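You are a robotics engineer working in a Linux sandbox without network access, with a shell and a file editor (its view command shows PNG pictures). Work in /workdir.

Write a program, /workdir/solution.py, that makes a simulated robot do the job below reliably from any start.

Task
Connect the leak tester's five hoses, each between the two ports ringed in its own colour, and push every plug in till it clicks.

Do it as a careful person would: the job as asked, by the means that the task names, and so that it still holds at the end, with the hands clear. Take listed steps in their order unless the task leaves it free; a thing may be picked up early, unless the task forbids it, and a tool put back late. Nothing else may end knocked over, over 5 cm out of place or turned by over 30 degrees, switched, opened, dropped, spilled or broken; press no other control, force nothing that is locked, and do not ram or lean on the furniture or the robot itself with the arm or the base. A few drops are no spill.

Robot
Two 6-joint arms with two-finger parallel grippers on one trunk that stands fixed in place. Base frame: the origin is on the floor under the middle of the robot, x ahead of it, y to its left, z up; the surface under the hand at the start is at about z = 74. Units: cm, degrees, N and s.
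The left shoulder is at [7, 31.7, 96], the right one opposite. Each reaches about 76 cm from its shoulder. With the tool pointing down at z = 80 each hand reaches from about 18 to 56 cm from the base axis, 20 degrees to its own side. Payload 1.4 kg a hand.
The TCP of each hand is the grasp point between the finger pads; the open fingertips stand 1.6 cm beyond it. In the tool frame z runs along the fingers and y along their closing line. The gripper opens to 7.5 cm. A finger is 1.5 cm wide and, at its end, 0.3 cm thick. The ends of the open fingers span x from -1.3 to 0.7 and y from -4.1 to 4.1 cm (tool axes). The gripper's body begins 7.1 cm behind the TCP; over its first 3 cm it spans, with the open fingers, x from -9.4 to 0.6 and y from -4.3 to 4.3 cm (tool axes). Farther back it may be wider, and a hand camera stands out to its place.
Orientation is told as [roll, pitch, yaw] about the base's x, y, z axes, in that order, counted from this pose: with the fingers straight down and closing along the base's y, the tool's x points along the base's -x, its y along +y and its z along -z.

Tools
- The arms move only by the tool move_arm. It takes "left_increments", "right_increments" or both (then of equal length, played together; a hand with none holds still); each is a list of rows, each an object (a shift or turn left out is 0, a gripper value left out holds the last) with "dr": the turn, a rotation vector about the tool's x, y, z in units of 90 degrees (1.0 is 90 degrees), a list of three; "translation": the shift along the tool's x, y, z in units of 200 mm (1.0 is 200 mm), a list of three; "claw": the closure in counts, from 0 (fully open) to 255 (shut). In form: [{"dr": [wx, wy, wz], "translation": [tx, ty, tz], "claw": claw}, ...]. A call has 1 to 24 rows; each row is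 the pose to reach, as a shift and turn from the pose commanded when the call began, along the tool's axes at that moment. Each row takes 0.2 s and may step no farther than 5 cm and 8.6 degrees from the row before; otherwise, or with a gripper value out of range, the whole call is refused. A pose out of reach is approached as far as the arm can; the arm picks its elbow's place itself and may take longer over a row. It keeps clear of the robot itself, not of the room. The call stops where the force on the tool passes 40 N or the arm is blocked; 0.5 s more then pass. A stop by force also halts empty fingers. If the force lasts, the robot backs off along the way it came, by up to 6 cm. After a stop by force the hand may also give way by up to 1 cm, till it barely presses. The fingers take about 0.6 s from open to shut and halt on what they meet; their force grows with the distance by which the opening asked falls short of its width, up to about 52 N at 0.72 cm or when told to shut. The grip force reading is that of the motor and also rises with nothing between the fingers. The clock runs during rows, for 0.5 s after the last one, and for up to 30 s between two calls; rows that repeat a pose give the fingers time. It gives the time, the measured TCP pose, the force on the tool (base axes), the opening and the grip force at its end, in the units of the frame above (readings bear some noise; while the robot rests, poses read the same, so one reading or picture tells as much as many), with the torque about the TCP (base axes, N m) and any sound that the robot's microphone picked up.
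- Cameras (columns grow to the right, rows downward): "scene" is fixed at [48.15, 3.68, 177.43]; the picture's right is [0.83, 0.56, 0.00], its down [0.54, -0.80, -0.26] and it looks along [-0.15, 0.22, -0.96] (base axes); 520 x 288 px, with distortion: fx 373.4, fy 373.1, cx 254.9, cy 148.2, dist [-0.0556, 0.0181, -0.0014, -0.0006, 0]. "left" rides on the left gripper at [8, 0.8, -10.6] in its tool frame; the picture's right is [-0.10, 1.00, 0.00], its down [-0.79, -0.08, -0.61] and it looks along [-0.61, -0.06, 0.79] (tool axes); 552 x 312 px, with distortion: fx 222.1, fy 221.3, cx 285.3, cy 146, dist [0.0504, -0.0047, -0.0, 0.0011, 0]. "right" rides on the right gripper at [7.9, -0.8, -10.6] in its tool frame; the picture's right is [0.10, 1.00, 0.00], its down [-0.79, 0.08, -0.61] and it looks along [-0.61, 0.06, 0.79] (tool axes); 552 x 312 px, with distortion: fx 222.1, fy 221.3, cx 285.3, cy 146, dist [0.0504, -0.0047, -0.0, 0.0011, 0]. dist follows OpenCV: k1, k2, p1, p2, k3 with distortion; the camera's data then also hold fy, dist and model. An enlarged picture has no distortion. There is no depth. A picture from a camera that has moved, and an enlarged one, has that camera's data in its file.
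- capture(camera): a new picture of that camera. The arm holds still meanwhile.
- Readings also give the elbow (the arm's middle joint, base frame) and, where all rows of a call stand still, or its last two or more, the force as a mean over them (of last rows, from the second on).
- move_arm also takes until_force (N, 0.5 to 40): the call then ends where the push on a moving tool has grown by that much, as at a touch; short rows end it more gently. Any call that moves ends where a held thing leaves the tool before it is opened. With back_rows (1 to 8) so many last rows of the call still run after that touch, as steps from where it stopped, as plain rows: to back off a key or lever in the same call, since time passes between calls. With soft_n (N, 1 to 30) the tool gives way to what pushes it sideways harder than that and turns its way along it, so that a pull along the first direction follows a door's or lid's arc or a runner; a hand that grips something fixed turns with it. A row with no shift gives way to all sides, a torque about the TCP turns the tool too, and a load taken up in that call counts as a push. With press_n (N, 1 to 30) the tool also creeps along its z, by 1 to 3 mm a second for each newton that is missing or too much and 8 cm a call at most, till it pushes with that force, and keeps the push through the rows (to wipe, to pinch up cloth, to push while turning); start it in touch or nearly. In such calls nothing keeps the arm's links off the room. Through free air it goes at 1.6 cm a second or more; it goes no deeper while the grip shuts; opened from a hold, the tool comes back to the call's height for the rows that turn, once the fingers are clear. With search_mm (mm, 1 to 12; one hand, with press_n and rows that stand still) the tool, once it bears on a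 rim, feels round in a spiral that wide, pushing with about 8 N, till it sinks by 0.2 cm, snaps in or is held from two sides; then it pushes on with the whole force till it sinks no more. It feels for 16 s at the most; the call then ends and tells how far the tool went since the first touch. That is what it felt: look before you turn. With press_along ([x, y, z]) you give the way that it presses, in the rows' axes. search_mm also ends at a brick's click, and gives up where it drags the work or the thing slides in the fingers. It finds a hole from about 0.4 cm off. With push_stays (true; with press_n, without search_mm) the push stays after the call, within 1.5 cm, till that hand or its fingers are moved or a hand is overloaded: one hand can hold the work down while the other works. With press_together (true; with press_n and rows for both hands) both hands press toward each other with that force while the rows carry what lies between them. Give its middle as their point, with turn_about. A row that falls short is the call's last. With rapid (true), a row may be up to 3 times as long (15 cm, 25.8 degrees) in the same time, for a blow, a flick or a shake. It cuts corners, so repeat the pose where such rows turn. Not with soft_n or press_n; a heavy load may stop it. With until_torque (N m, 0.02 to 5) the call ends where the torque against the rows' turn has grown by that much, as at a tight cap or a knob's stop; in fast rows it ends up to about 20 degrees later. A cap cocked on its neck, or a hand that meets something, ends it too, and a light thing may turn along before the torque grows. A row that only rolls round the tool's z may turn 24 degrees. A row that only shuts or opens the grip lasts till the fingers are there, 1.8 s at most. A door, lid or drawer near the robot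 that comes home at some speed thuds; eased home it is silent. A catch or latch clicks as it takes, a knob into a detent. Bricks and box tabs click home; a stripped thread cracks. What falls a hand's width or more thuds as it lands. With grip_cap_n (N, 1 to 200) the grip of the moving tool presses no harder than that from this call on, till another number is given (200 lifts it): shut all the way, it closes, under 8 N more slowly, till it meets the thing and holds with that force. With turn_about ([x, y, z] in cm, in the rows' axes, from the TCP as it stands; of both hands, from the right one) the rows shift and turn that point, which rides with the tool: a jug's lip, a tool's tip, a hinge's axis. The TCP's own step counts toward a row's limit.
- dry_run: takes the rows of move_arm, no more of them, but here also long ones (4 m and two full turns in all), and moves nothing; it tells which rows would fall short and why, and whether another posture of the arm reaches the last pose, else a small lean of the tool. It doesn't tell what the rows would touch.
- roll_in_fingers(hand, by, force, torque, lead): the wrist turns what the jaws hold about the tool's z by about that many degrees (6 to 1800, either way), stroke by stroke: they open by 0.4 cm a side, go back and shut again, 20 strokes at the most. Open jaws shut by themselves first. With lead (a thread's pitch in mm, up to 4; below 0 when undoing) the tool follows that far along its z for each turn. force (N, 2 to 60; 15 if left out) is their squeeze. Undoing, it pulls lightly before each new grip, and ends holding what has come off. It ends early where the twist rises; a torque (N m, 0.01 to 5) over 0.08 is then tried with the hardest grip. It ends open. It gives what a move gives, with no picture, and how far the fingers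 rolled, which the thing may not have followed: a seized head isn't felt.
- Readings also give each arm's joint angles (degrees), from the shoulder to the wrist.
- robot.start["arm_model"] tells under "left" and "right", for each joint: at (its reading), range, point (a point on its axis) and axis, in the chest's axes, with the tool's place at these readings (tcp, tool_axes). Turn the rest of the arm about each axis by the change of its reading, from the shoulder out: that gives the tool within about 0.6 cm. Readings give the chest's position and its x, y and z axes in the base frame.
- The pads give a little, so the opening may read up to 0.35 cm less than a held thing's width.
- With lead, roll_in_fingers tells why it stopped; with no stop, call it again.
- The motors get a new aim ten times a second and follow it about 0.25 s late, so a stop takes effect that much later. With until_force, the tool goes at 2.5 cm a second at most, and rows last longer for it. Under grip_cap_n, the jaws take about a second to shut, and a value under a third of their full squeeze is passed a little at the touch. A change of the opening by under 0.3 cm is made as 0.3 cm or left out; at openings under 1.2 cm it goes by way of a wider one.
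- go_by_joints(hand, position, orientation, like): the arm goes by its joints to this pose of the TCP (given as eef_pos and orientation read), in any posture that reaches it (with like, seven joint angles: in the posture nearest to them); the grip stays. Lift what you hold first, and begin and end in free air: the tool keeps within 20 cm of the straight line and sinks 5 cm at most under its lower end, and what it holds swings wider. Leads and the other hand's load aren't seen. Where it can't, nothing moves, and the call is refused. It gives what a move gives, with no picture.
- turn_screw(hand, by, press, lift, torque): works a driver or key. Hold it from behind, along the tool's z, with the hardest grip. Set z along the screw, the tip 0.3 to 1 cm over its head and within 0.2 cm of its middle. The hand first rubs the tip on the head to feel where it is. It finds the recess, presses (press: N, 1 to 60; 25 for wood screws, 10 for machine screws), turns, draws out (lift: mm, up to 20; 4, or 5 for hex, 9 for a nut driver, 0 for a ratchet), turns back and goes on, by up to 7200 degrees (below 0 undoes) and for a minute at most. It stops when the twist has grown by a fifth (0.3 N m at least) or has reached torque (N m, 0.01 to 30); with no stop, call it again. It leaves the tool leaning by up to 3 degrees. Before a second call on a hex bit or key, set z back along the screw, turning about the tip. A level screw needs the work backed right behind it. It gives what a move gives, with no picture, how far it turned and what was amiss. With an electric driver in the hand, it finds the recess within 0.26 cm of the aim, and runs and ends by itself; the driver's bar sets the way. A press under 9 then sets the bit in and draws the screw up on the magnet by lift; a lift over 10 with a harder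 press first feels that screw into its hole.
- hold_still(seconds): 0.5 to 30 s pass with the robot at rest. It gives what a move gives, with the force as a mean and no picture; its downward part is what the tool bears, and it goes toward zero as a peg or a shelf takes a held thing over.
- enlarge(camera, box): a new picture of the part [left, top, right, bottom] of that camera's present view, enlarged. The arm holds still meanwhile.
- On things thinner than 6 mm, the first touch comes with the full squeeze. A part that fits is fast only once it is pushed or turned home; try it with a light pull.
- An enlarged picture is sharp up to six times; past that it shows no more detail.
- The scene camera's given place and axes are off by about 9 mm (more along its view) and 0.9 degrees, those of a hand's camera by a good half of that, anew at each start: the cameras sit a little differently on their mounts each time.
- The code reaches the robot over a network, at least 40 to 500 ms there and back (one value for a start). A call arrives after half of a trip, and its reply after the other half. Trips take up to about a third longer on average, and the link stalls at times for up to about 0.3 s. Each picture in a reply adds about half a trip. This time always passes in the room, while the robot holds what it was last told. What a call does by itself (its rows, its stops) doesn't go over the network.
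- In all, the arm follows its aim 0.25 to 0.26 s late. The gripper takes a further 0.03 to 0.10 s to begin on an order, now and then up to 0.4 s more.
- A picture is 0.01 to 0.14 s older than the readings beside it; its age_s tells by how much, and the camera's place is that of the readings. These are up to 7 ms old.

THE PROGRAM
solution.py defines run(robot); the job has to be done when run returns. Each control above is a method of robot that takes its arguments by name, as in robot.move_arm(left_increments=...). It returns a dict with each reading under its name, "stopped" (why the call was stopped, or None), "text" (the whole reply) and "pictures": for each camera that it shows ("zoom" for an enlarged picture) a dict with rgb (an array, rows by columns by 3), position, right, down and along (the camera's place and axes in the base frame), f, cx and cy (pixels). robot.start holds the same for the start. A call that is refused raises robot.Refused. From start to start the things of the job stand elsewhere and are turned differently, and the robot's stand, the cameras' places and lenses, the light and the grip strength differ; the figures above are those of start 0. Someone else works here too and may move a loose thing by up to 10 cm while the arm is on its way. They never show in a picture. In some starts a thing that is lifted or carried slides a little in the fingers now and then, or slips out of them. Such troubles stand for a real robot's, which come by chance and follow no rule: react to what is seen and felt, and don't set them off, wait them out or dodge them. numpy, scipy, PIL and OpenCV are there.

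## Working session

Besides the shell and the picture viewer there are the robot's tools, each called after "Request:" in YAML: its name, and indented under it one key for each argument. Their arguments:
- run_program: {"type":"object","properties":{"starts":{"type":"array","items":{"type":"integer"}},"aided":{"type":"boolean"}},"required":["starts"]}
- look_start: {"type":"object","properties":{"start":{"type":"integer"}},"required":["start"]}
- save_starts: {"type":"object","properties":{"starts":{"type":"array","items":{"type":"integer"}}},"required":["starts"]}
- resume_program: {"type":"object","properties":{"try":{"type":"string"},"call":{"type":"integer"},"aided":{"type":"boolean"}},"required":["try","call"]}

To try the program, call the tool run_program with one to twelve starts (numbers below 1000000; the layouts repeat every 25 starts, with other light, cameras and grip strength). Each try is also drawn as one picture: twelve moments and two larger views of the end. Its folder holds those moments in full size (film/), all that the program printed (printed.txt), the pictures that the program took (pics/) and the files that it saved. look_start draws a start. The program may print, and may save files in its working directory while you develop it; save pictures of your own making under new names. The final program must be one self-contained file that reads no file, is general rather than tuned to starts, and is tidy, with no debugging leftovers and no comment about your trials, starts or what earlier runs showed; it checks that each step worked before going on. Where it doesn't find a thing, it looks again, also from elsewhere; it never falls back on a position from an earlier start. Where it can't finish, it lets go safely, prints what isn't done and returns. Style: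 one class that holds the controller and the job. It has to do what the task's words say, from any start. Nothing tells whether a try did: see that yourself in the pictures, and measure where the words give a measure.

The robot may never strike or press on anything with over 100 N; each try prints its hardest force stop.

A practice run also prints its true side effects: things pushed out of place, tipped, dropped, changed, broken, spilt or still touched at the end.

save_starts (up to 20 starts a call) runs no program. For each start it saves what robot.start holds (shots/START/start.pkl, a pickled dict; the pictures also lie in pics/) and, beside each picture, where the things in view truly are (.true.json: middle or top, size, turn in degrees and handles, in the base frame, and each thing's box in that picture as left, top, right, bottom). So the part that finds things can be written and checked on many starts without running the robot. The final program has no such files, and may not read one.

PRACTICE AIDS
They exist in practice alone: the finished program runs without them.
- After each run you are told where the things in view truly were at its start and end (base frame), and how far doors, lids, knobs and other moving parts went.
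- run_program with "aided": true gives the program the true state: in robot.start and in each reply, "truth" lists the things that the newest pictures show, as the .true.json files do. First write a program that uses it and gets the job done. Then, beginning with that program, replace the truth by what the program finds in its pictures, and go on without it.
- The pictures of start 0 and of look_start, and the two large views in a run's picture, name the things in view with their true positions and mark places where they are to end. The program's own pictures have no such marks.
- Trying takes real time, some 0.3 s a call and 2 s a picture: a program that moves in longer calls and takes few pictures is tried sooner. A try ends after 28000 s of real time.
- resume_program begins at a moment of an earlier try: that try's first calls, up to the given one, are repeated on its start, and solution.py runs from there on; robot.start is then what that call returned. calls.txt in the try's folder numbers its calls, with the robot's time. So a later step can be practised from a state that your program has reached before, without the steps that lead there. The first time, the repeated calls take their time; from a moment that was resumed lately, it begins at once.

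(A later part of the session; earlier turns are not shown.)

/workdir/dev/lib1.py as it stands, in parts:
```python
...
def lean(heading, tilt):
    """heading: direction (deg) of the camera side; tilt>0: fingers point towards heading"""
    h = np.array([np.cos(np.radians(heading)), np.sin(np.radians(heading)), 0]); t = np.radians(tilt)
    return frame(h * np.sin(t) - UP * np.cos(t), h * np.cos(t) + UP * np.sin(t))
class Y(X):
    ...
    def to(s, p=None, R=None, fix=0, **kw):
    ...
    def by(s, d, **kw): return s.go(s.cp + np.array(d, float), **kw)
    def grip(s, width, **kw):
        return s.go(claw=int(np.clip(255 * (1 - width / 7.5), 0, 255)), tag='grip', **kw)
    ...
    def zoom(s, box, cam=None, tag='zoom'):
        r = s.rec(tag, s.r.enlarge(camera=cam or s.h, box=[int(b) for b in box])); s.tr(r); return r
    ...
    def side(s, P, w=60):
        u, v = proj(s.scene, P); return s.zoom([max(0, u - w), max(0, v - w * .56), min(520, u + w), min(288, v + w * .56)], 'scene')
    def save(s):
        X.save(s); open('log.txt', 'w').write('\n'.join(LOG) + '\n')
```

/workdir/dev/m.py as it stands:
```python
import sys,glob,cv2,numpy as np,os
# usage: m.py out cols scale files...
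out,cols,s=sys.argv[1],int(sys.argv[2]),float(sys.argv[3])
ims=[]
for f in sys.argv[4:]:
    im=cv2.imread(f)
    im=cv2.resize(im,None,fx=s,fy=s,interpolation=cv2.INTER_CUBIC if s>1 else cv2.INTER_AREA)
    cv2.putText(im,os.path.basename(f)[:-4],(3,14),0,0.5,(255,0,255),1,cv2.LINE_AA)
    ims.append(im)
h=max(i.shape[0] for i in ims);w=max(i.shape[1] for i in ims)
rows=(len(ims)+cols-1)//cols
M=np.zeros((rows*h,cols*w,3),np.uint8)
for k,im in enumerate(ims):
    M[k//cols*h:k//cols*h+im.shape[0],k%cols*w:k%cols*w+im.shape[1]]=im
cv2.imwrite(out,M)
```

```bash
cd /workdir; cat runs/006_start2/log.txt | cut -c1-190; cd runs/006_start2/pics; python3 ../../../dev/m.py /workdir/tmp/a.png 3 1.15 $(ls *.png | grep -v ^000)
```

```text
1 go clk 2.9 true [39.7  32.93 92.08] lag [-0.31 -0.07  0.07] F [-0.7, -0.4, 0.7] op 3.34 0.0 q [-12.  17.  98.  62.  92.  75.] None []
2 step clk 3.8 true [39.95 32.93 92.12] lag [-0.2  -0.07  0.11] F [-1.5, -0.3, -0.8] op 3.34 0.1 q [-12.  17.  98.  62.  92.  75.] None []
3 step clk 4.7 true [40.14 32.97 92.1 ] lag [-0.16 -0.03  0.1 ] F [-0.6, -0.2, 0.1] op 3.34 0.0 q [-12.  18.  97.  62.  92.  75.] None []
4 step clk 5.6 true [40.28 32.98 92.08] lag [-0.17 -0.02  0.08] F [-0.6, -0.3, -0.5] op 3.34 0.0 q [-12.  18.  97.  62.  92.  75.] None []
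5 step clk 6.5 true [40.47 33.   92.22] lag [-0.13 -0.    0.22] F [-0.7, -1.2, -0.6] op 3.34 0.0 q [-12.  18.  96.  63.  92.  75.] None []
6 step clk 7.4 true [40.49 32.99 92.23] lag [ 0.04 -0.01  0.23] F [-0.2, -0.1, 0.0] op 3.34 0.0 q [-12.  18.  96.  63.  92.  75.] None []
7 step clk 8.3 true [40.49 32.97 92.24] lag [ 0.19 -0.03  0.24] F [-0.4, -1.1, -0.7] op 3.34 0.0 q [-12.  18.  96.  63.  92.  76.] None []
8 step clk 9.2 true [40.38 33.05 92.15] lag [0.23 0.05 0.15] F [1.2, 0.0, -0.2] op 3.34 0.0 q [-12.  18.  97.  63.  92.  75.] None []
9 step clk 10.1 true [40.16 32.99 91.97] lag [ 0.16 -0.01 -0.04] F [0.4, -0.1, 0.4] op 3.34 0.1 q [-12.  18.  97.  63.  92.  76.] None []
10 step clk 11.1 true [40.02 32.99 91.87] lag [ 0.16 -0.01 -0.14] F [2.0, -0.3, -0.4] op 3.34 0.0 q [-12.  18.  97.  63.  92.  76.] None []
11 step clk 12.0 true [39.82 32.92 91.73] lag [ 0.11 -0.08 -0.28] F [0.5, 0.6, 0.2] op 3.34 0.1 q [-12.  18.  98.  62.  92.  76.] None []
12 step clk 12.9 true [39.65 32.9  91.69] lag [ 0.09 -0.1  -0.32] F [1.6, 0.0, -0.6] op 3.34 0.1 q [-12.  17.  99.  62.  92.  75.] None []
13 step clk 13.8 true [39.65 32.85 91.66] lag [-0.05 -0.15 -0.35] F [0.1, 1.1, 0.8] op 3.34 0.0 q [-12.  17.  99.  62.  92.  76.] None []
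14 step clk 14.7 true [39.65 32.85 91.66] lag [-0.2  -0.15 -0.35] F [0.4, 0.4, 0.1] op 3.34 0.0 q [-12.  17.  99.  62.  92.  76.] None []
15 step clk 15.6 true [39.84 32.87 91.81] lag [-0.16 -0.13 -0.2 ] F [-0.3, 0.2, -0.4] op 3.34 0.0 q [-12.  17.  98.  62.  92.  76.] None []
16 step clk 16.5 true [39.97 32.96 91.96] lag [-0.03 -0.19 -0.05] F [-1.3, 0.1, -0.6] op 3.34 0.0 q [-12.  18.  98.  62.  92.  75.] None []
17 step clk 17.5 true [39.98 33.04 91.97] lag [-0.03 -0.26 -0.04] F [-0.7, 0.4, 0.5] op 3.34 0.1 q [-13.  17.  98.  62.  92.  75.] None []
18 step clk 18.4 true [39.97 33.23 91.96] lag [-0.04 -0.21 -0.04] F [-0.4, -1.3, 0.0] op 3.34 0.1 q [-13.  17.  98.  62.  92.  75.] None []
19 step clk 19.3 true [39.94 33.37 91.99] lag [-0.07 -0.22 -0.02] F [-0.2, -0.5, -0.3] op 3.34 0.1 q [-13.  17.  98.  62.  92.  75.] None []
20 step clk 20.2 true [39.95 33.36 91.99] lag [-0.06 -0.08 -0.02] F [-0.7, 0.5, 0.4] op 3.34 0.1 q [-13.  17.  98.  62.  92.  75.] None []
21 step clk 21.1 true [39.99 33.22 92.  ] lag [-0.02 -0.07  0.  ] F [-0.5, -1.0, 1.1] op 3.34 0.0 q [-13.  18.  98.  62.  92.  75.] None []
22 step clk 22.0 true [40.01 33.18 92.  ] lag [0.   0.04 0.  ] F [0.0, -0.2, 0.0] op 3.34 0.1 q [-13.  18.  98.  62.  92.  75.] None []
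23 step clk 23.0 true [40.02 33.18 91.99] lag [ 0.01  0.18 -0.01] F [-1.0, -0.3, -0.2] op 3.34 0.1 q [-13.  18.  98.  62.  92.  75.] None []
24 step clk 23.9 true [40.06 33.04 92.  ] lag [0.05 0.19 0.  ] F [-0.5, 0.6, -0.7] op 3.34 0.0 q [-12.  17.  98.  62.  92.  75.] None []
25 step clk 24.8 true [40.11 32.81 91.99] lag [ 0.11  0.11 -0.01] F [1.3, 0.7, 0.6] op 3.34 0.0 q [-12.  18.  98.  62.  92.  76.] None []
26 step clk 25.8 true [40.14 32.64 91.99] lag [ 0.14  0.08 -0.01] F [0.1, 1.6, -0.1] op 3.34 0.0 q [-12.  18.  98.  62.  92.  76.] None []
27 step clk 26.7 true [40.14 32.66 91.99] lag [ 0.14 -0.05 -0.01] F [0.6, -0.1, -0.1] op 3.34 0.0 q [-12.  18.  98.  62.  92.  76.] None []
28 step clk 27.6 true [40.09 32.81 92.  ] lag [ 0.09 -0.04  0.  ] F [-0.4, -0.5, -0.6] op 3.34 0.1 q [-12.  17.  98.  62.  92.  76.] None []
29 step clk 28.5 true [40.08 32.92 91.99] lag [ 0.08 -0.08 -0.01] F [0.9, -0.6, -0.1] op 3.34 0.1 q [-12.  17.  98.  62.  92.  76.] None []
30 step clk 29.4 true [40.03 32.93 92.02] lag [ 0.03 -0.07 -0.19] F [-0.1, -0.6, 0.3] op 3.34 0.2 q [-12.  18.  98.  62.  92.  76.] None []
31 step clk 30.3 true [39.78 32.88 92.05] lag [-0.23 -0.12 -0.36] F [-0.6, 0.0, -0.6] op 3.34 0.1 q [-12.  17.  98.  63.  92.  76.] None []
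32 step clk 31.2 true [39.9  32.89 92.25] lag [-0.11 -0.11 -0.36] F [0.1, -0.6, 0.1] op 3.34 0.1 q [-12.  18.  97.  63.  92.  76.] None []
33 step clk 32.1 true [39.9  32.87 92.5 ] lag [-0.11 -0.13 -0.31] F [-0.5, 1.0, -0.3] op 3.34 0.1 q [-12.  18.  97.  64.  92.  76.] None []
34 step clk 33.0 true [39.93 32.89 92.48] lag [-0.08 -0.11 -0.13] F [-1.3, -0.8, -0.2] op 3.34 0.1 q [-12.  18.  97.  64.  92.  76.] None []
35 step clk 34.0 true [40.02 32.91 92.48] lag [ 0.01 -0.09  0.07] F [0.6, 0.3, -0.6] op 3.34 0.1 q [-12.  18.  97.  64.  92.  76.] None []
36 step clk 34.9 true [40.15 32.94 92.47] lag [ 0.15 -0.06  0.27] F [1.3, 0.3, 0.7] op 3.34 0.0 q [-12.  17.  97.  63.  92.  76.] None []
37 step clk 35.8 true [40.17 32.99 92.27] lag [ 0.17 -0.01  0.27] F [-0.1, -0.8, 0.0] op 3.34 0.0 q [-12.  17.  97.  63.  92.  76.] None []
38 step clk 36.7 true [40.18 32.99 92.12] lag [ 0.18 -0.01  0.32] F [0.1, -0.1, 1.2] op 3.34 0.0 q [-12.  17.  98.  62.  92.  76.] None []
39 step clk 37.6 true [40.17 32.96 91.94] lag [ 0.17 -0.04  0.34] F [1.0, 0.3, 1.2] op 3.34 0.0 q [-12.  18.  98.  62.  92.  76.] None []
40 step clk 38.5 true [40.15 33.01 91.81] lag [0.15 0.01 0.41] F [0.0, -0.6, 0.4] op 3.34 0.1 q [-12.  17.  98.  61.  92.  76.] None []
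41 step clk 39.4 true [40.13 32.98 91.82] lag [ 0.13 -0.02  0.22] F [0.0, 0.7, 0.5] op 3.34 0.2 q [-12.  18.  98.  61.  92.  76.] None []
42 step clk 40.3 true [40.03 32.92 91.84] lag [ 0.03 -0.08  0.04] F [-0.1, -0.4, 0.4] op 3.34 0.1 q [-12.  18.  98.  62.  92.  76.] None []
43 step clk 41.2 true [40.01 32.91 91.98] lag [ 0.01 -0.09 -0.02] F [0.5, 1.1, -0.5] op 3.34 0.1 q [-12.  17.  98.  62.  92.  76.] None []
44 go clk 43.1 true [50.87 29.9  80.11] lag [0.27 0.41 0.28] F [-1.5, -0.9, 0.5] op 3.34 0.1 q [-12.  53.  74.  55.  73.  75.] None []
45 fix clk 44.1 true [50.7  29.6  79.77] lag [0.37 0.52 0.23] F [0.1, 0.6, 0.2] op 3.34 0.1 q [-12.  53.  75.  54.  73.  75.] None []
    46 [([51.8, 61.5, 74.7], 90), ([50.6, 28.9, 74.7], 90)]
47 go clk 45.7 true [50.75 29.76 77.41] lag [0.15 0.27 0.58] F [-0.3, -0.2, -0.1] op 3.34 0.1 q [-12.  56.  75.  50.  73.  75.] None []
48 fix clk 46.6 true [50.88 29.6  76.99] lag [0.44 0.38 0.74] F [0.6, 0.0, 0.2] op 3.34 0.0 q [-12.  56.  76.  49.  73.  75.] None []
    49 [([51.8, 61.5, 74.7], 90), ([50.6, 28.9, 74.7], 90)]
50 go clk 49.4 true [50.65 29.56 75.77] lag [0.21 0.34 1.52] F [0.2, 0.7, 0.1] op 3.34 0.0 q [-12.  58.  76.  48.  73.  75.] stopped in row 8 (left hand): the force on the tool changed by as
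    51 [([51.8, 61.5, 74.7], 90), ([50.7, 28.9, 74.7], 90)]
52 grip clk 51.3 true [50.62 29.55 75.79] lag [-0.03 -0.01  0.01] F [-1.0, -0.6, 0.5] op 1.24 57.8 q [-12.  58.  76.  48.  73.  75.] None []
    53 [([51.8, 61.5, 74.7], 90), ([51.6, 28.9, 74.7], 90)]
    54 [([51.8, 61.5, 74.7], 90), ([51.6, 28.9, 74.7], 90)]
55 go clk 53.8 true [50.4  29.42 82.79] lag [-0.2  -0.07 -1.06] F [-1.0, 0.2, -1.1] op 1.24 57.7 q [-12.  51.  73.  60.  73.  75.] None []
    56 [([51.8, 60.3, 74.7], 90), ([51.3, 28.8, 81.6], 90)]
    57 [([51.8, 60.3, 74.7], 90), ([51.3, 28.8, 81.6], 90)]
58 go clk 56.5 true [50.46 29.3  92.79] lag [-0.14 -0.19 -1.06] F [-0.7, -1.2, -1.1] op 1.24 58.2 q [-12.  46.  58.  79.  73.  75.] None []
    59 [([52.5, 55.1, 75.0], 74), ([51.3, 28.7, 91.6], 90)]
60 go clk 59.0 true [50.48 29.3  93.98] lag [-0.12 -0.2   0.14] F [-2.9, -0.1, -1.4] op 1.24 58.4 q [  7.  43.  55.  83. 122.  95.] None []
    61 [([51.6, 47.8, 75.0], 73), ([51.3, 30.0, 92.0], 41)]
    62 [([50.5, 50.2, 76.1], 32), ([51.3, 30.0, 92.0], 41)]
```

View /workdir/tmp/a.png

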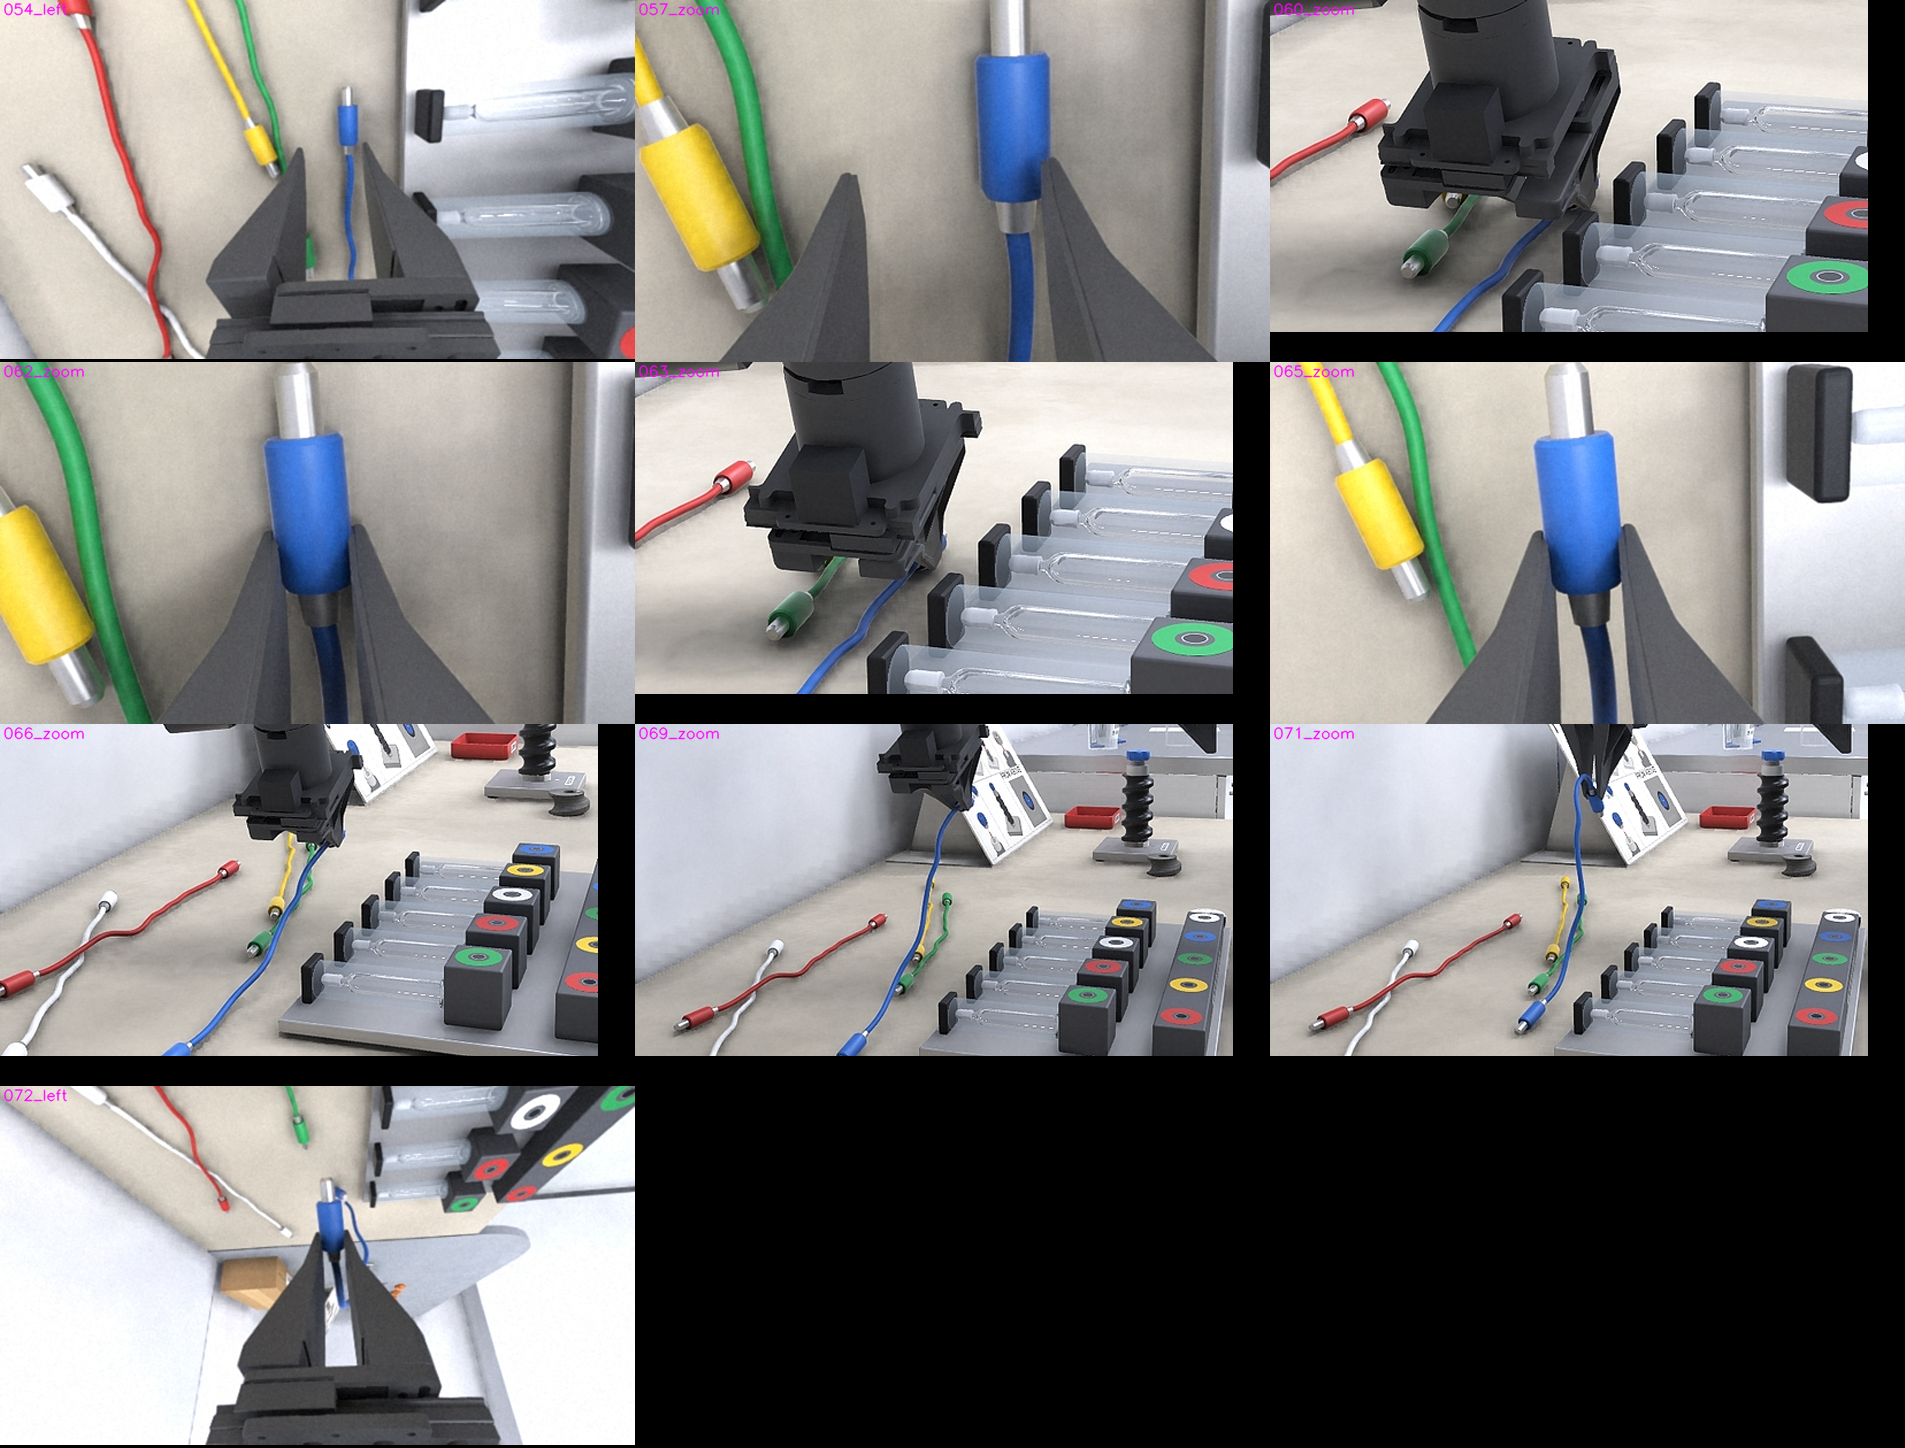

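```bash
cd /workdir; cat > dev/e2.py <<'E'
def run(robot):
    x = Y(robot, 'left', [0, 0.23, -0.02, 2.11, -2.06, 2.11]); x.scene = robot.start['pictures']['scene']; x.watch = ['blue plug']
    try:
        R = lean(-90, 20)
        G = np.array([50.6 - .95, 28.9 - 0.1, 74.7]); g = np.array([-0.3, 0, 1.1])
        tcp = G - R @ g
        x.to(tcp + [0, 0, 4], R, fix=1, claw=160)
        x.to(tcp + [0, 0, 1], R, step=1, fix=1)
        x.by([0, 0, -2], step=.25, until_force=3)
        x.grip(0, hold=3, grip_cap_n=10)
        x.zoom([200, 70, 380, 170])
        x.to(tcp + [0, 0, 6], R, step=1.5)
        x.zoom([200, 70, 380, 170])
        L = 2.3
        tip = np.array([46.05 + .3, 45.5, 74.4])
        def at(th, t, off=(0, 0, 0), **kw):
            R = lean(180, t); a = lean(180, th)[:, 2]
            return x.to(tip + off - L * a - R @ g, R, **kw)
        at(45, -25, (2, 0, 5))
        at(45, -25, (1, 0, .2), fix=1, step=1)
        x.zoom([200, 70, 380, 170]); x.side(tip + [0, 0, 2], 45)
        at(45, -25, (0, 0, 0), step=.5)
        x.side(tip + [0, 0, 2], 45)
        for th, t in [(35, -20), (25, -14), (15, -8), (5, -4), (-3, -4)]:
            at(th, t, step=.4, astep=3)
            x.side(tip + [0, 0, 2], 45)
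        x.zoom([200, 70, 380, 170])
        x.grip(0, hold=2, grip_cap_n=200)
        x.by([1, 0, 8])
        x.zoom([200, 70, 380, 170])
        x.side(tip + [0, 0, 8], 45)
    finally: x.save()
E
cat > dev/mk.sh <<'E'
cat dev/lib0.py dev/kin.py dev/lib1.py dev/$1 | sed 's/print(r\[.text.\]); s.cp/s.cp/' > solution.py
E
sh dev/mk.sh e2.py
```

```text
(no output)
```

Request:
run_program:
  starts: [2]
  aided: true

```text
start 2: the program ran to its end; ended at 32 s after 31 calls; force stops 0; side effects: leak plug blue chamber is still touched; picture: runs/007_start2/film.png
truly, at the start (base frame, cm): blue hose middle [51.1, 45.2, 74.4]; blue plug middle [51.8, 61.5, 74.7], turned 178.0 degrees; blue plug middle [50.6, 28.9, 74.7], turned -1.0 degrees; red hose middle [67.5, 36.1, 74.7]; red plug middle [69.6, 52.3, 74.7], turned -13.0 degrees; red plug middle [66.6, 19.8, 74.7], turned -179.0 degrees; white hose middle [67.7, 47.8, 74.4]; white plug middle [61.8, 63.1, 74.7], turned 19.0 degrees; white plug middle [73.5, 32.6, 74.7], turned -159.0 degrees; green hose middle [57.2, 23.4, 74.4]; green plug middle [54.6, 39.5, 74.7], turned 4.0 degrees; green plug middle [61.8, 7.8, 74.7], turned -159.0 degrees; yellow hose middle [61.9, 14.9, 74.4]; yellow plug middle [56.8, 30.4, 74.7], turned -162.0 degrees; yellow plug middle [67.6, -0.4, 74.7], turned 20.0 degrees; leak tester middle [35.2, 33.7, 76.8], turned -90.0 degrees
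truly, at the end (base frame, cm): blue hose middle [56.6, 54.3, 80.6]; blue plug middle [57.2, 68.3, 74.9], turned -153.0 degrees; blue plug middle [46.7, 46.3, 83.4], turned -153.0 degrees; red hose middle [67.5, 36.1, 74.7]; red plug middle [69.6, 52.3, 74.7], turned -13.0 degrees; red plug middle [66.6, 19.8, 74.7], turned -179.0 degrees; white hose middle [67.7, 47.8, 74.4]; white plug middle [61.8, 63.1, 74.7], turned 19.0 degrees; white plug middle [73.5, 32.6, 74.7], turned -159.0 degrees; green hose middle [57.2, 23.4, 74.4]; green plug middle [54.6, 39.5, 74.7], turned 4.0 degrees; green plug middle [61.8, 7.8, 74.7], turned -159.0 degrees; yellow hose middle [61.9, 14.9, 74.4]; yellow plug middle [56.8, 30.4, 74.7], turned -162.0 degrees; yellow plug middle [67.6, -0.4, 74.7], turned 20.0 degrees; leak tester middle [35.2, 33.7, 76.8], turned -90.0 degrees
```

```bash
cd /workdir; cat > dev/v.sh <<'E'
d=$(ls -d /workdir/runs/* | tail -1); [ -n "$1" ] && d=/workdir/runs/$1
cut -c1-${W:-200} $d/log.txt | tail -${N:-60}; cd $d/pics; python3 /workdir/dev/m.py /workdir/tmp/a.png ${C:-4} ${S:-0.8} $(ls *.png | grep -v ^000 | tail -${P:-24})
E
sh dev/v.sh
```

```text
1 go clk 3.0 true [49.65 28.88 80.04] lag [ 0.   -0.01  0.2 ] F [-1.8, -0.5, 1.2] op 2.75 0.0 q [-11.  50.  80.  52.  73.  76.] None []
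2 fix clk 4.0 true [49.67 28.93 79.92] lag [0.03 0.03 0.29] F [-1.2, -0.3, -0.2] op 2.75 0.1 q [-11.  51.  79.  52.  73.  76.] None []
3 go clk 5.3 true [50.11 29.01 77.36] lag [0.46 0.12 0.53] F [0.2, -0.1, 1.0] op 2.75 0.0 q [-11.  54.  80.  47.  73.  76.] None []
4 fix clk 6.3 true [49.66 28.99 76.9 ] lag [0.47 0.22 0.6 ] F [-2.2, -0.4, 0.4] op 2.75 0.0 q [-11.  54.  80.  47.  73.  76.] None []
5 go clk 8.6 true [49.57 28.94 75.76] lag [0.38 0.17 1.46] F [-1.1, 0.8, -0.1] op 2.75 0.0 q [-11.  55.  81.  46.  73.  76.] stopped in row 8 (left hand): the force on the tool changed by as much as w
6 grip clk 11.1 true [49.6  28.95 75.76] lag [0.03 0.01 0.  ] F [0.1, -1.1, 0.3] op 1.35 5.4 q [-11.  55.  81.  45.  73.  76.] None []
    7 [([51.8, 61.5, 74.7], 90), ([50.6, 28.9, 74.7], 90)]
8 go clk 13.2 true [49.42 28.8  80.84] lag [-0.23 -0.1  -1.01] F [1.1, -0.2, -0.7] op 1.35 6.5 q [-11.  50.  78.  55.  72.  76.] None []
    9 [([51.8, 60.8, 74.7], 90), ([50.4, 28.8, 79.7], 90)]
10 go clk 16.7 true [48.99 45.29 81.13] lag [-0.24 -0.21 -0.79] F [2.6, 0.6, -1.1] op 1.35 6.3 q [-21.  37.  95.  23.  84. -21.] None []
11 go clk 18.5 true [48.38 45.49 77.56] lag [ 0.13 -0.02  0.48] F [0.5, -0.7, 0.7] op 1.35 7.0 q [-21.  40. 101.  14.  84. -21.] None []
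12 fix clk 19.4 true [48.36 45.46 77.19] lag [ 0.26 -0.06  0.57] F [-0.1, -0.3, 1.1] op 1.35 5.8 q [-21.  40. 101.  13.  83. -22.] None []
    13 [([55.6, 68.7, 74.8], 86), ([49.2, 46.1, 75.8], 46)]
    14 [([55.6, 68.7, 74.8], 86), ([49.2, 46.1, 75.8], 46)]
15 go clk 21.1 true [48.25 45.5  77.15] lag [ 1.01 -0.    0.28] F [2.5, 0.1, 2.0] op 1.35 6.6 q [-22.  39. 103.  11.  83. -22.] None []
    16 [([55.6, 68.7, 74.7], 89), ([49.1, 46.1, 75.7], 49)]
17 go clk 22.5 true [48.08 45.64 77.78] lag [1.06 0.13 0.61] F [-1.2, -1.4, 0.5] op 1.35 6.5 q [-21.  40.  98.  18.  84. -22.] None []
    18 [([55.6, 68.7, 74.7], 88), ([48.9, 46.3, 76.4], 49)]
19 go clk 23.9 true [48.13 45.6  78.01] lag [1.36 0.1  0.58] F [0.2, -0.4, -0.5] op 1.35 6.4 q [-21.  43.  91.  27.  86. -22.] None []
    20 [([55.6, 68.7, 74.7], 88), ([48.9, 46.3, 76.6], 50)]
21 go clk 25.4 true [46.57 45.55 78.09] lag [0.07 0.05 0.43] F [-1.0, 0.3, 0.5] op 1.35 5.8 q [-20.  47.  83.  39.  89. -22.] None []
    22 [([55.7, 68.7, 74.7], 90), ([47.1, 46.3, 76.7], 61)]
23 go clk 26.8 true [46.09 45.48 77.94] lag [-0.08 -0.01  0.17] F [-3.1, -0.9, -0.5] op 1.35 5.8 q [-20.  50.  78.  45.  91. -22.] None []
    24 [([55.7, 68.8, 74.7], 90), ([46.5, 46.3, 76.6], 66)]
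25 go clk 28.0 true [46.02 45.56 77.92] lag [0.16 0.06 0.15] F [1.2, 0.9, -0.1] op 1.35 6.1 q [-20.  50.  78.  45.  91. -22.] None []
    26 [([55.7, 68.8, 74.7], 90), ([46.4, 46.2, 76.5], 66)]
    27 [([55.7, 68.8, 74.7], 90), ([46.4, 46.2, 76.5], 66)]
28 grip clk 29.9 true [46.   45.52 77.87] lag [0.14 0.02 0.1 ] F [1.3, -0.3, 1.4] op 1.27 58.0 q [-20.  50.  78.  45.  90. -22.] None []
29 go clk 31.2 true [46.42 45.55 84.8 ] lag [-0.46  0.04 -0.99] F [-1.1, -0.4, -1.4] op 1.27 58.0 q [-20.  47.  67.  60.  91. -22.] None []
    30 [([56.9, 68.4, 74.9], 79), ([46.7, 46.4, 83.4], 67)]
    31 [([57.2, 68.3, 74.9], 79), ([46.7, 46.3, 83.4], 67)]
```

View /workdir/tmp/a.png

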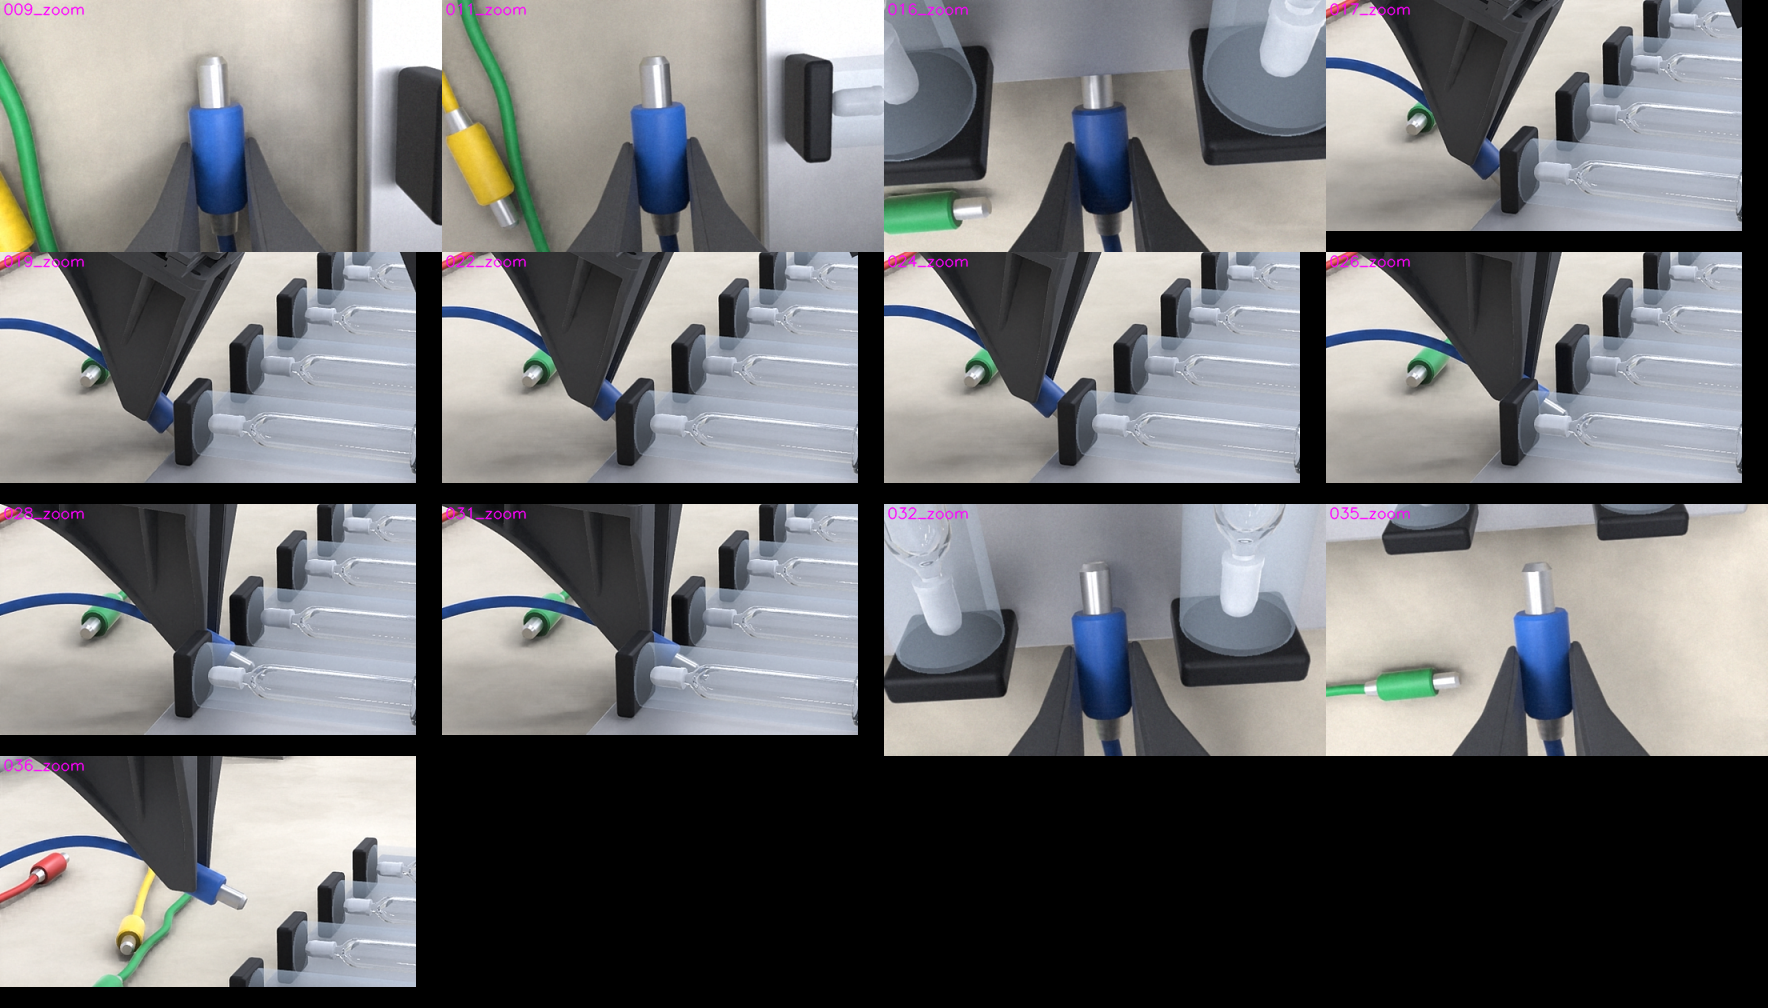

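```bash
cd /workdir; cat > dev/e3.py <<'E'
def run(robot):
    x = Y(robot, 'left', [0, 0.23, -0.02, 2.11, -2.06, 2.11]); x.scene = robot.start['pictures']['scene']; x.watch = ['blue plug']
    try:
        R = lean(-90, 27)
        G = np.array([50.6 - .95, 28.9 - 0.1, 74.7]); g = np.array([-0.3, 0, 1.0])
        tcp = G - R @ g
        x.to(tcp + [0, 0, 4], R, fix=1, claw=160)
        x.to(tcp + [0, 0, 1], R, step=1, fix=1)
        x.by([0, 0, -2], step=.25, until_force=3)
        x.grip(0, hold=3, grip_cap_n=10)
        x.zoom([200, 70, 380, 170])
        x.to(tcp + [0, 0, 6], R, step=1.5)
        L = 2.3
        tip = np.array([54, 48, 74.1])
        def at(th, t, off=(0, 0, 0), **kw):
            R = lean(180, t); a = lean(180, th)[:, 2]
            return x.to(tip + off - L * a - R @ g, R, **kw)
        at(20, -43, (0, 0, 10))
        at(20, -43, (0, 0, 1), fix=1, step=2)
        x.zoom([200, 70, 380, 170]); x.side(tip + [0, 0, 2], 45)
        at(20, -43, (0, 0, -1.2), step=.5)
        x.side(tip + [0, 0, 2], 45)
        x.grip(0, hold=3, grip_cap_n=2)
        x.side(tip + [0, 0, 2], 45)
        for th, t in [(10, -43), (0, -43), (0, -33), (0, -23), (0, -12)]:
            at(th, t, (0, 0, -1.2), step=.6, astep=3)
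            x.side(tip + [0, 0, 2], 45)
        x.zoom([200, 70, 380, 170])
        x.grip(0, hold=2, grip_cap_n=200)
        x.by([0, 0, 8])
        x.zoom([200, 70, 380, 170])
        x.side(tip + [0, 0, 8], 45)
    finally: x.save()
E
sh dev/mk.sh e3.py
```

```text
(no output)
```

Request:
run_program:
  starts: [2]
  aided: true

```text
start 2: the program ran to its end; ended at 35 s after 32 calls; force stops 0; side effects: leak plug blue chamber is still touched; picture: runs/008_start2/film.png
truly, at the start (base frame, cm): blue hose middle [51.1, 45.2, 74.4]; blue plug middle [51.8, 61.5, 74.7], turned 178.0 degrees; blue plug middle [50.6, 28.9, 74.7], turned -1.0 degrees; red hose middle [67.5, 36.1, 74.7]; red plug middle [69.6, 52.3, 74.7], turned -13.0 degrees; red plug middle [66.6, 19.8, 74.7], turned -179.0 degrees; white hose middle [67.7, 47.8, 74.4]; white plug middle [61.8, 63.1, 74.7], turned 19.0 degrees; white plug middle [73.5, 32.6, 74.7], turned -159.0 degrees; green hose middle [57.2, 23.4, 74.4]; green plug middle [54.6, 39.5, 74.7], turned 4.0 degrees; green plug middle [61.8, 7.8, 74.7], turned -159.0 degrees; yellow hose middle [61.9, 14.9, 74.4]; yellow plug middle [56.8, 30.4, 74.7], turned -162.0 degrees; yellow plug middle [67.6, -0.4, 74.7], turned 20.0 degrees; leak tester middle [35.2, 33.7, 76.8], turned -90.0 degrees
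truly, at the end (base frame, cm): blue hose middle [66.7, 54.9, 79.2]; blue plug middle [76.9, 66.3, 74.8], turned 159.0 degrees; blue plug middle [53.4, 48.8, 81.8], turned -149.0 degrees; red hose middle [67.7, 36.1, 74.6]; red plug middle [69.8, 52.3, 74.7], turned -13.0 degrees; red plug middle [66.9, 19.8, 74.7], turned -179.0 degrees; white hose middle [67.7, 47.9, 74.4]; white plug middle [62.0, 63.1, 74.7], turned 26.0 degrees; white plug middle [73.6, 32.7, 74.7], turned 28.0 degrees; green hose middle [57.2, 23.4, 74.4]; green plug middle [54.6, 39.5, 74.7], turned 4.0 degrees; green plug middle [61.8, 7.8, 74.7], turned -159.0 degrees; yellow hose middle [61.9, 14.9, 74.4]; yellow plug middle [56.8, 30.4, 74.7], turned -162.0 degrees; yellow plug middle [67.6, -0.4, 74.7], turned 20.0 degrees; leak tester middle [35.2, 33.7, 76.8], turned -90.0 degrees
```

```bash
cd /workdir; sh dev/v.sh
```

```text
1 go clk 3.1 true [49.63 29.04 79.97] lag [-0.01  0.06  0.25] F [-1.9, -0.8, 1.3] op 2.75 0.0 q [-13.  53.  77.  54.  66.  72.] None []
2 fix clk 4.0 true [49.66 28.9  79.74] lag [ 0.   -0.03  0.26] F [-1.9, -0.5, -0.3] op 2.75 0.1 q [-13.  54.  77.  54.  66.  73.] None []
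3 go clk 5.4 true [50.04 29.07 77.23] lag [0.39 0.09 0.51] F [-0.1, -0.2, 0.9] op 2.75 0.0 q [-13.  57.  77.  50.  66.  73.] None []
4 fix clk 6.3 true [49.48 28.99 76.59] lag [0.22 0.09 0.37] F [-2.8, -0.7, 0.2] op 2.75 0.0 q [-14.  58.  78.  49.  66.  73.] None []
5 go clk 8.6 true [49.64 28.97 75.77] lag [0.39 0.07 1.55] F [-1.1, 0.8, 0.1] op 2.75 0.0 q [-13.  59.  78.  48.  66.  73.] stopped in row 8 (left hand): the force on the tool changed by as much as wa
6 grip clk 11.1 true [49.6  28.95 75.78] lag [-0.04 -0.02  0.01] F [-0.7, -1.3, 0.4] op 1.33 11.4 q [-13.  59.  78.  48.  66.  73.] None []
    7 [([51.8, 61.4, 74.7], 90), ([50.7, 28.8, 74.7], 90)]
8 go clk 12.9 true [49.5  28.97 80.71] lag [-0.16 -0.02 -1.03] F [1.1, -0.2, -0.8] op 1.33 12.5 q [-14.  53.  76.  57.  66.  73.] None []
9 go clk 16.4 true [53.53 47.79 85.94] lag [-0.34 -0.21 -0.87] F [2.0, 0.7, -1.5] op 1.33 12.4 q [-24.  33.  97.   9.  76. -20.] None []
10 go clk 18.1 true [54.   48.07 78.36] lag [0.11 0.06 0.58] F [0.7, 0.3, 0.1] op 1.33 12.7 q [-24.  42. 102.  -7.  76. -20.] None []
11 fix clk 19.1 true [53.92 47.93 77.65] lag [ 0.15 -0.    0.44] F [0.6, 0.3, -0.5] op 1.33 12.3 q [-24.  43. 102.  -8.  76. -20.] None []
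    12 [([75.2, 67.3, 74.9], 74), ([55.3, 48.6, 76.3], 21)]
    13 [([75.3, 67.4, 74.9], 74), ([55.3, 48.6, 76.2], 21)]
14 go clk 21.2 true [54.7  48.07 77.34] lag [0.8  0.06 1.78] F [-0.3, -0.6, 3.4] op 1.33 12.4 q [-24.  44. 102. -11.  75. -20.] None []
    15 [([76.2, 67.6, 74.9], 74), ([56.0, 48.8, 76.1], 30)]
16 grip clk 23.0 true [54.81 48.1  77.28] lag [0.91 0.09 1.72] F [-0.2, 0.0, 2.3] op 1.35 5.7 q [-24.  44. 102. -11.  75. -20.] None []
    17 [([76.4, 67.7, 74.9], 74), ([56.0, 48.8, 76.1], 32)]
18 go clk 24.2 true [54.87 48.14 77.27] lag [1.35 0.13 1.62] F [0.9, -0.4, 2.4] op 1.35 5.8 q [-24.  44. 103. -13.  75. -20.] None []
    19 [([76.5, 67.7, 74.9], 74), ([56.1, 48.8, 76.1], 33)]
20 go clk 25.5 true [54.86 48.17 77.23] lag [1.74 0.16 1.56] F [2.3, -0.6, 4.1] op 1.35 6.0 q [-24.  44. 104. -14.  75. -20.] None []
    21 [([76.5, 67.7, 74.9], 74), ([56.1, 48.8, 76.0], 34)]
22 go clk 27.3 true [54.05 48.2  77.  ] lag [0.83 0.19 1.16] F [-1.1, -0.2, 0.8] op 1.35 5.7 q [-23.  46.  93.   5.  79. -22.] None []
    23 [([76.9, 67.8, 74.8], 85), ([55.0, 49.0, 75.8], 45)]
24 go clk 29.1 true [53.58 48.01 76.65] lag [0.24 0.01 0.66] F [-1.0, -0.6, 0.5] op 1.35 5.6 q [-22.  52.  79.  24.  83. -22.] None []
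    25 [([77.1, 67.9, 74.7], 90), ([54.2, 48.9, 75.5], 57)]
26 go clk 31.0 true [53.55 48.17 76.25] lag [0.05 0.17 0.13] F [-2.8, -1.0, -0.4] op 1.35 6.1 q [-21.  64.  55.  47.  88. -22.] None []
    27 [([77.3, 68.0, 74.7], 90), ([53.9, 49.0, 75.1], 69)]
    28 [([77.3, 68.0, 74.7], 90), ([53.9, 49.0, 75.1], 69)]
29 grip clk 32.9 true [53.53 48.17 76.29] lag [0.03 0.17 0.17] F [-1.9, -0.4, 0.3] op 1.27 58.0 q [-21.  64.  55.  47.  88. -22.] None []
30 go clk 34.2 true [53.18 47.99 83.04] lag [-0.34 -0.02 -1.1 ] F [-1.3, -0.8, -0.9] op 1.27 57.5 q [-21.  61.  45.  62.  88. -22.] None []
    31 [([76.9, 66.3, 74.8], 84), ([53.4, 48.8, 81.8], 71)]
    32 [([76.9, 66.3, 74.8], 84), ([53.4, 48.8, 81.8], 71)]
```

View /workdir/tmp/a.png

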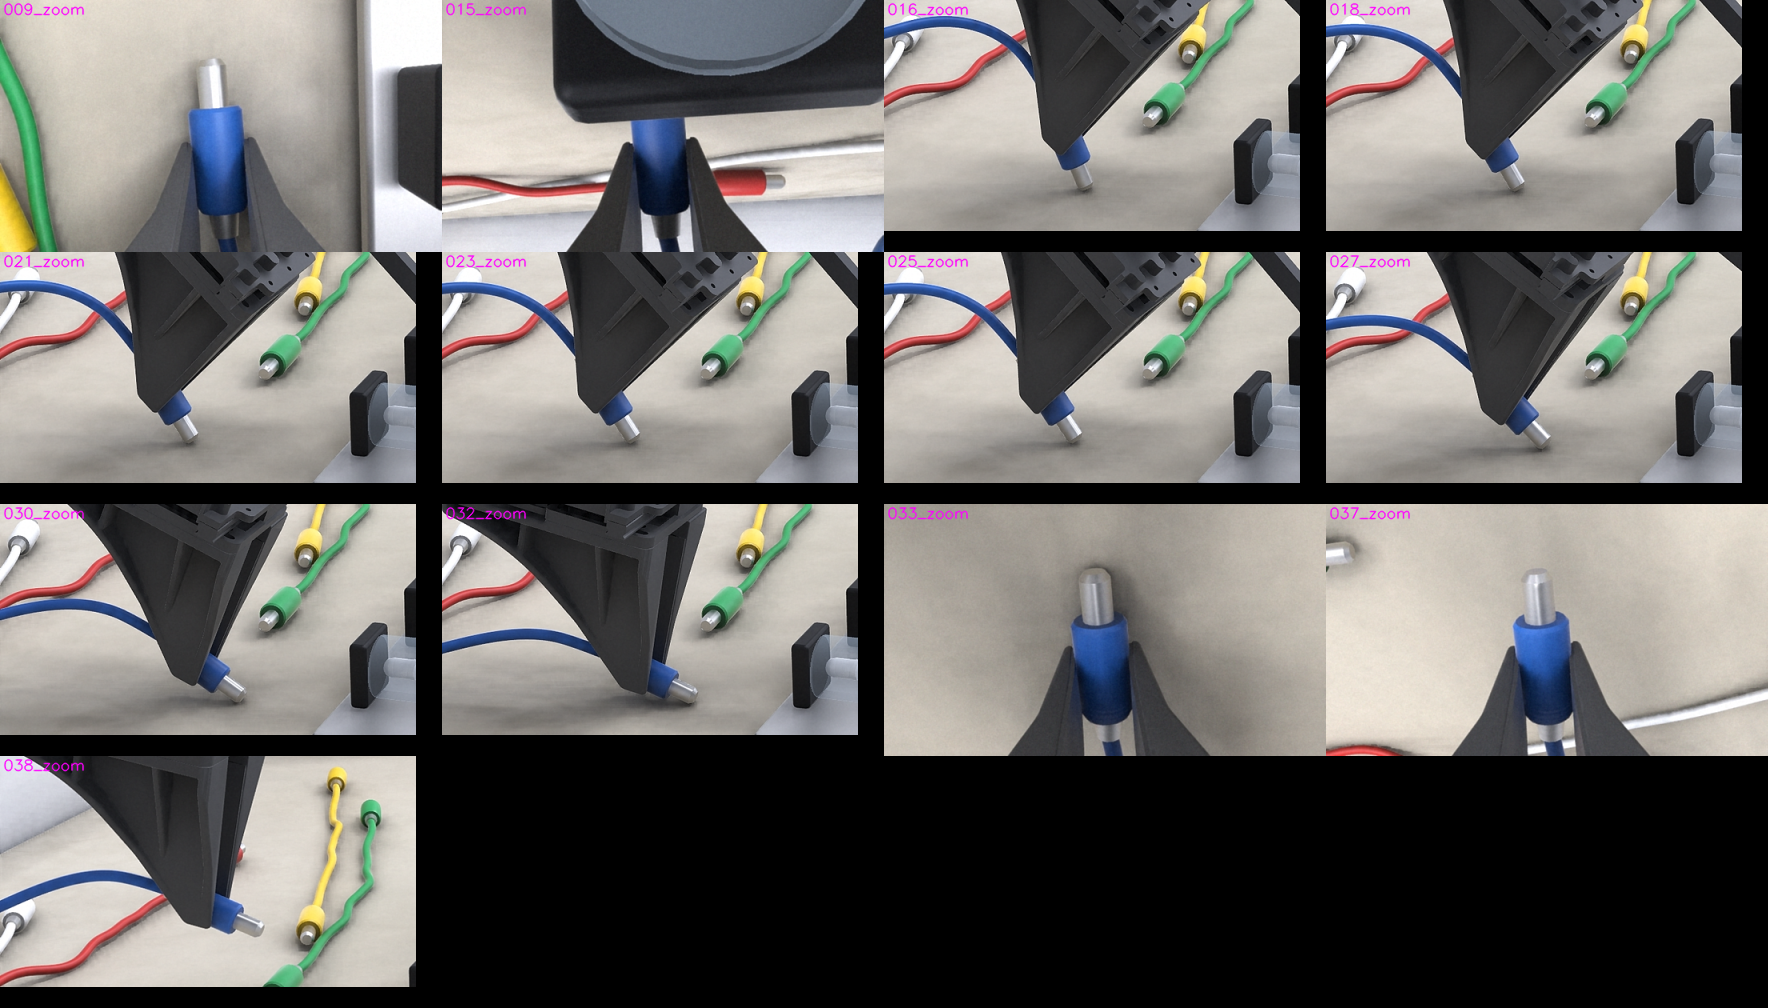

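```bash
cd /workdir; cat > dev/e4.py <<'E'
def run(robot):
    x = Y(robot, 'left', [0, 0.23, -0.02, 2.11, -2.06, 2.11]); x.scene = robot.start['pictures']['scene']; x.watch = ['blue plug', 'leak tester']
    try:
        R = lean(-90, 25)
        G = np.array([50.6 - .95, 28.9 - 0.1, 74.7]); g = np.array([-0.3, 0, 1.0])
        tcp = G - R @ g
        x.to(tcp + [0, 0, 4], R, fix=1, claw=160)
        x.to(tcp + [0, 0, 1], R, step=1, fix=1)
        x.by([0, 0, -2], step=.25, until_force=3)
        x.grip(0, hold=3, grip_cap_n=10)
        x.to(tcp + [0, 0, 6], R, step=1.5)
        L = 2.3
        tip = np.array([45.6 + .3, 48.7, 76.7])
        def at(th, t, off=(0, 0, 0), **kw):
            R = lean(180, t); a = lean(180, th)[:, 2]
            return x.to(tip + off - L * a - R @ g, R, **kw)
        at(45, -20, (2, 0, 4))
        at(45, -20, (1, 0, 0), fix=1, step=1)
        x.zoom([200, 70, 380, 170]); x.side(tip + [0, 0, 2], 45)
        x.grip(0, hold=2, grip_cap_n=2)
        for i in range(9):
            x.by([-.8, 0, 0.1], step=.3)
            x.side(tip + [0, 0, 2], 45)
        x.zoom([200, 70, 380, 170])
        x.grip(0, hold=2, grip_cap_n=200)
        x.by([6, 0, 0])
        x.by([0, 0, 8])
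        x.zoom([200, 70, 380, 170])
        x.side(tip + [0, 0, 8], 45)
    finally: x.save()
E
sh dev/mk.sh e4.py
```

```text
(no output)
```

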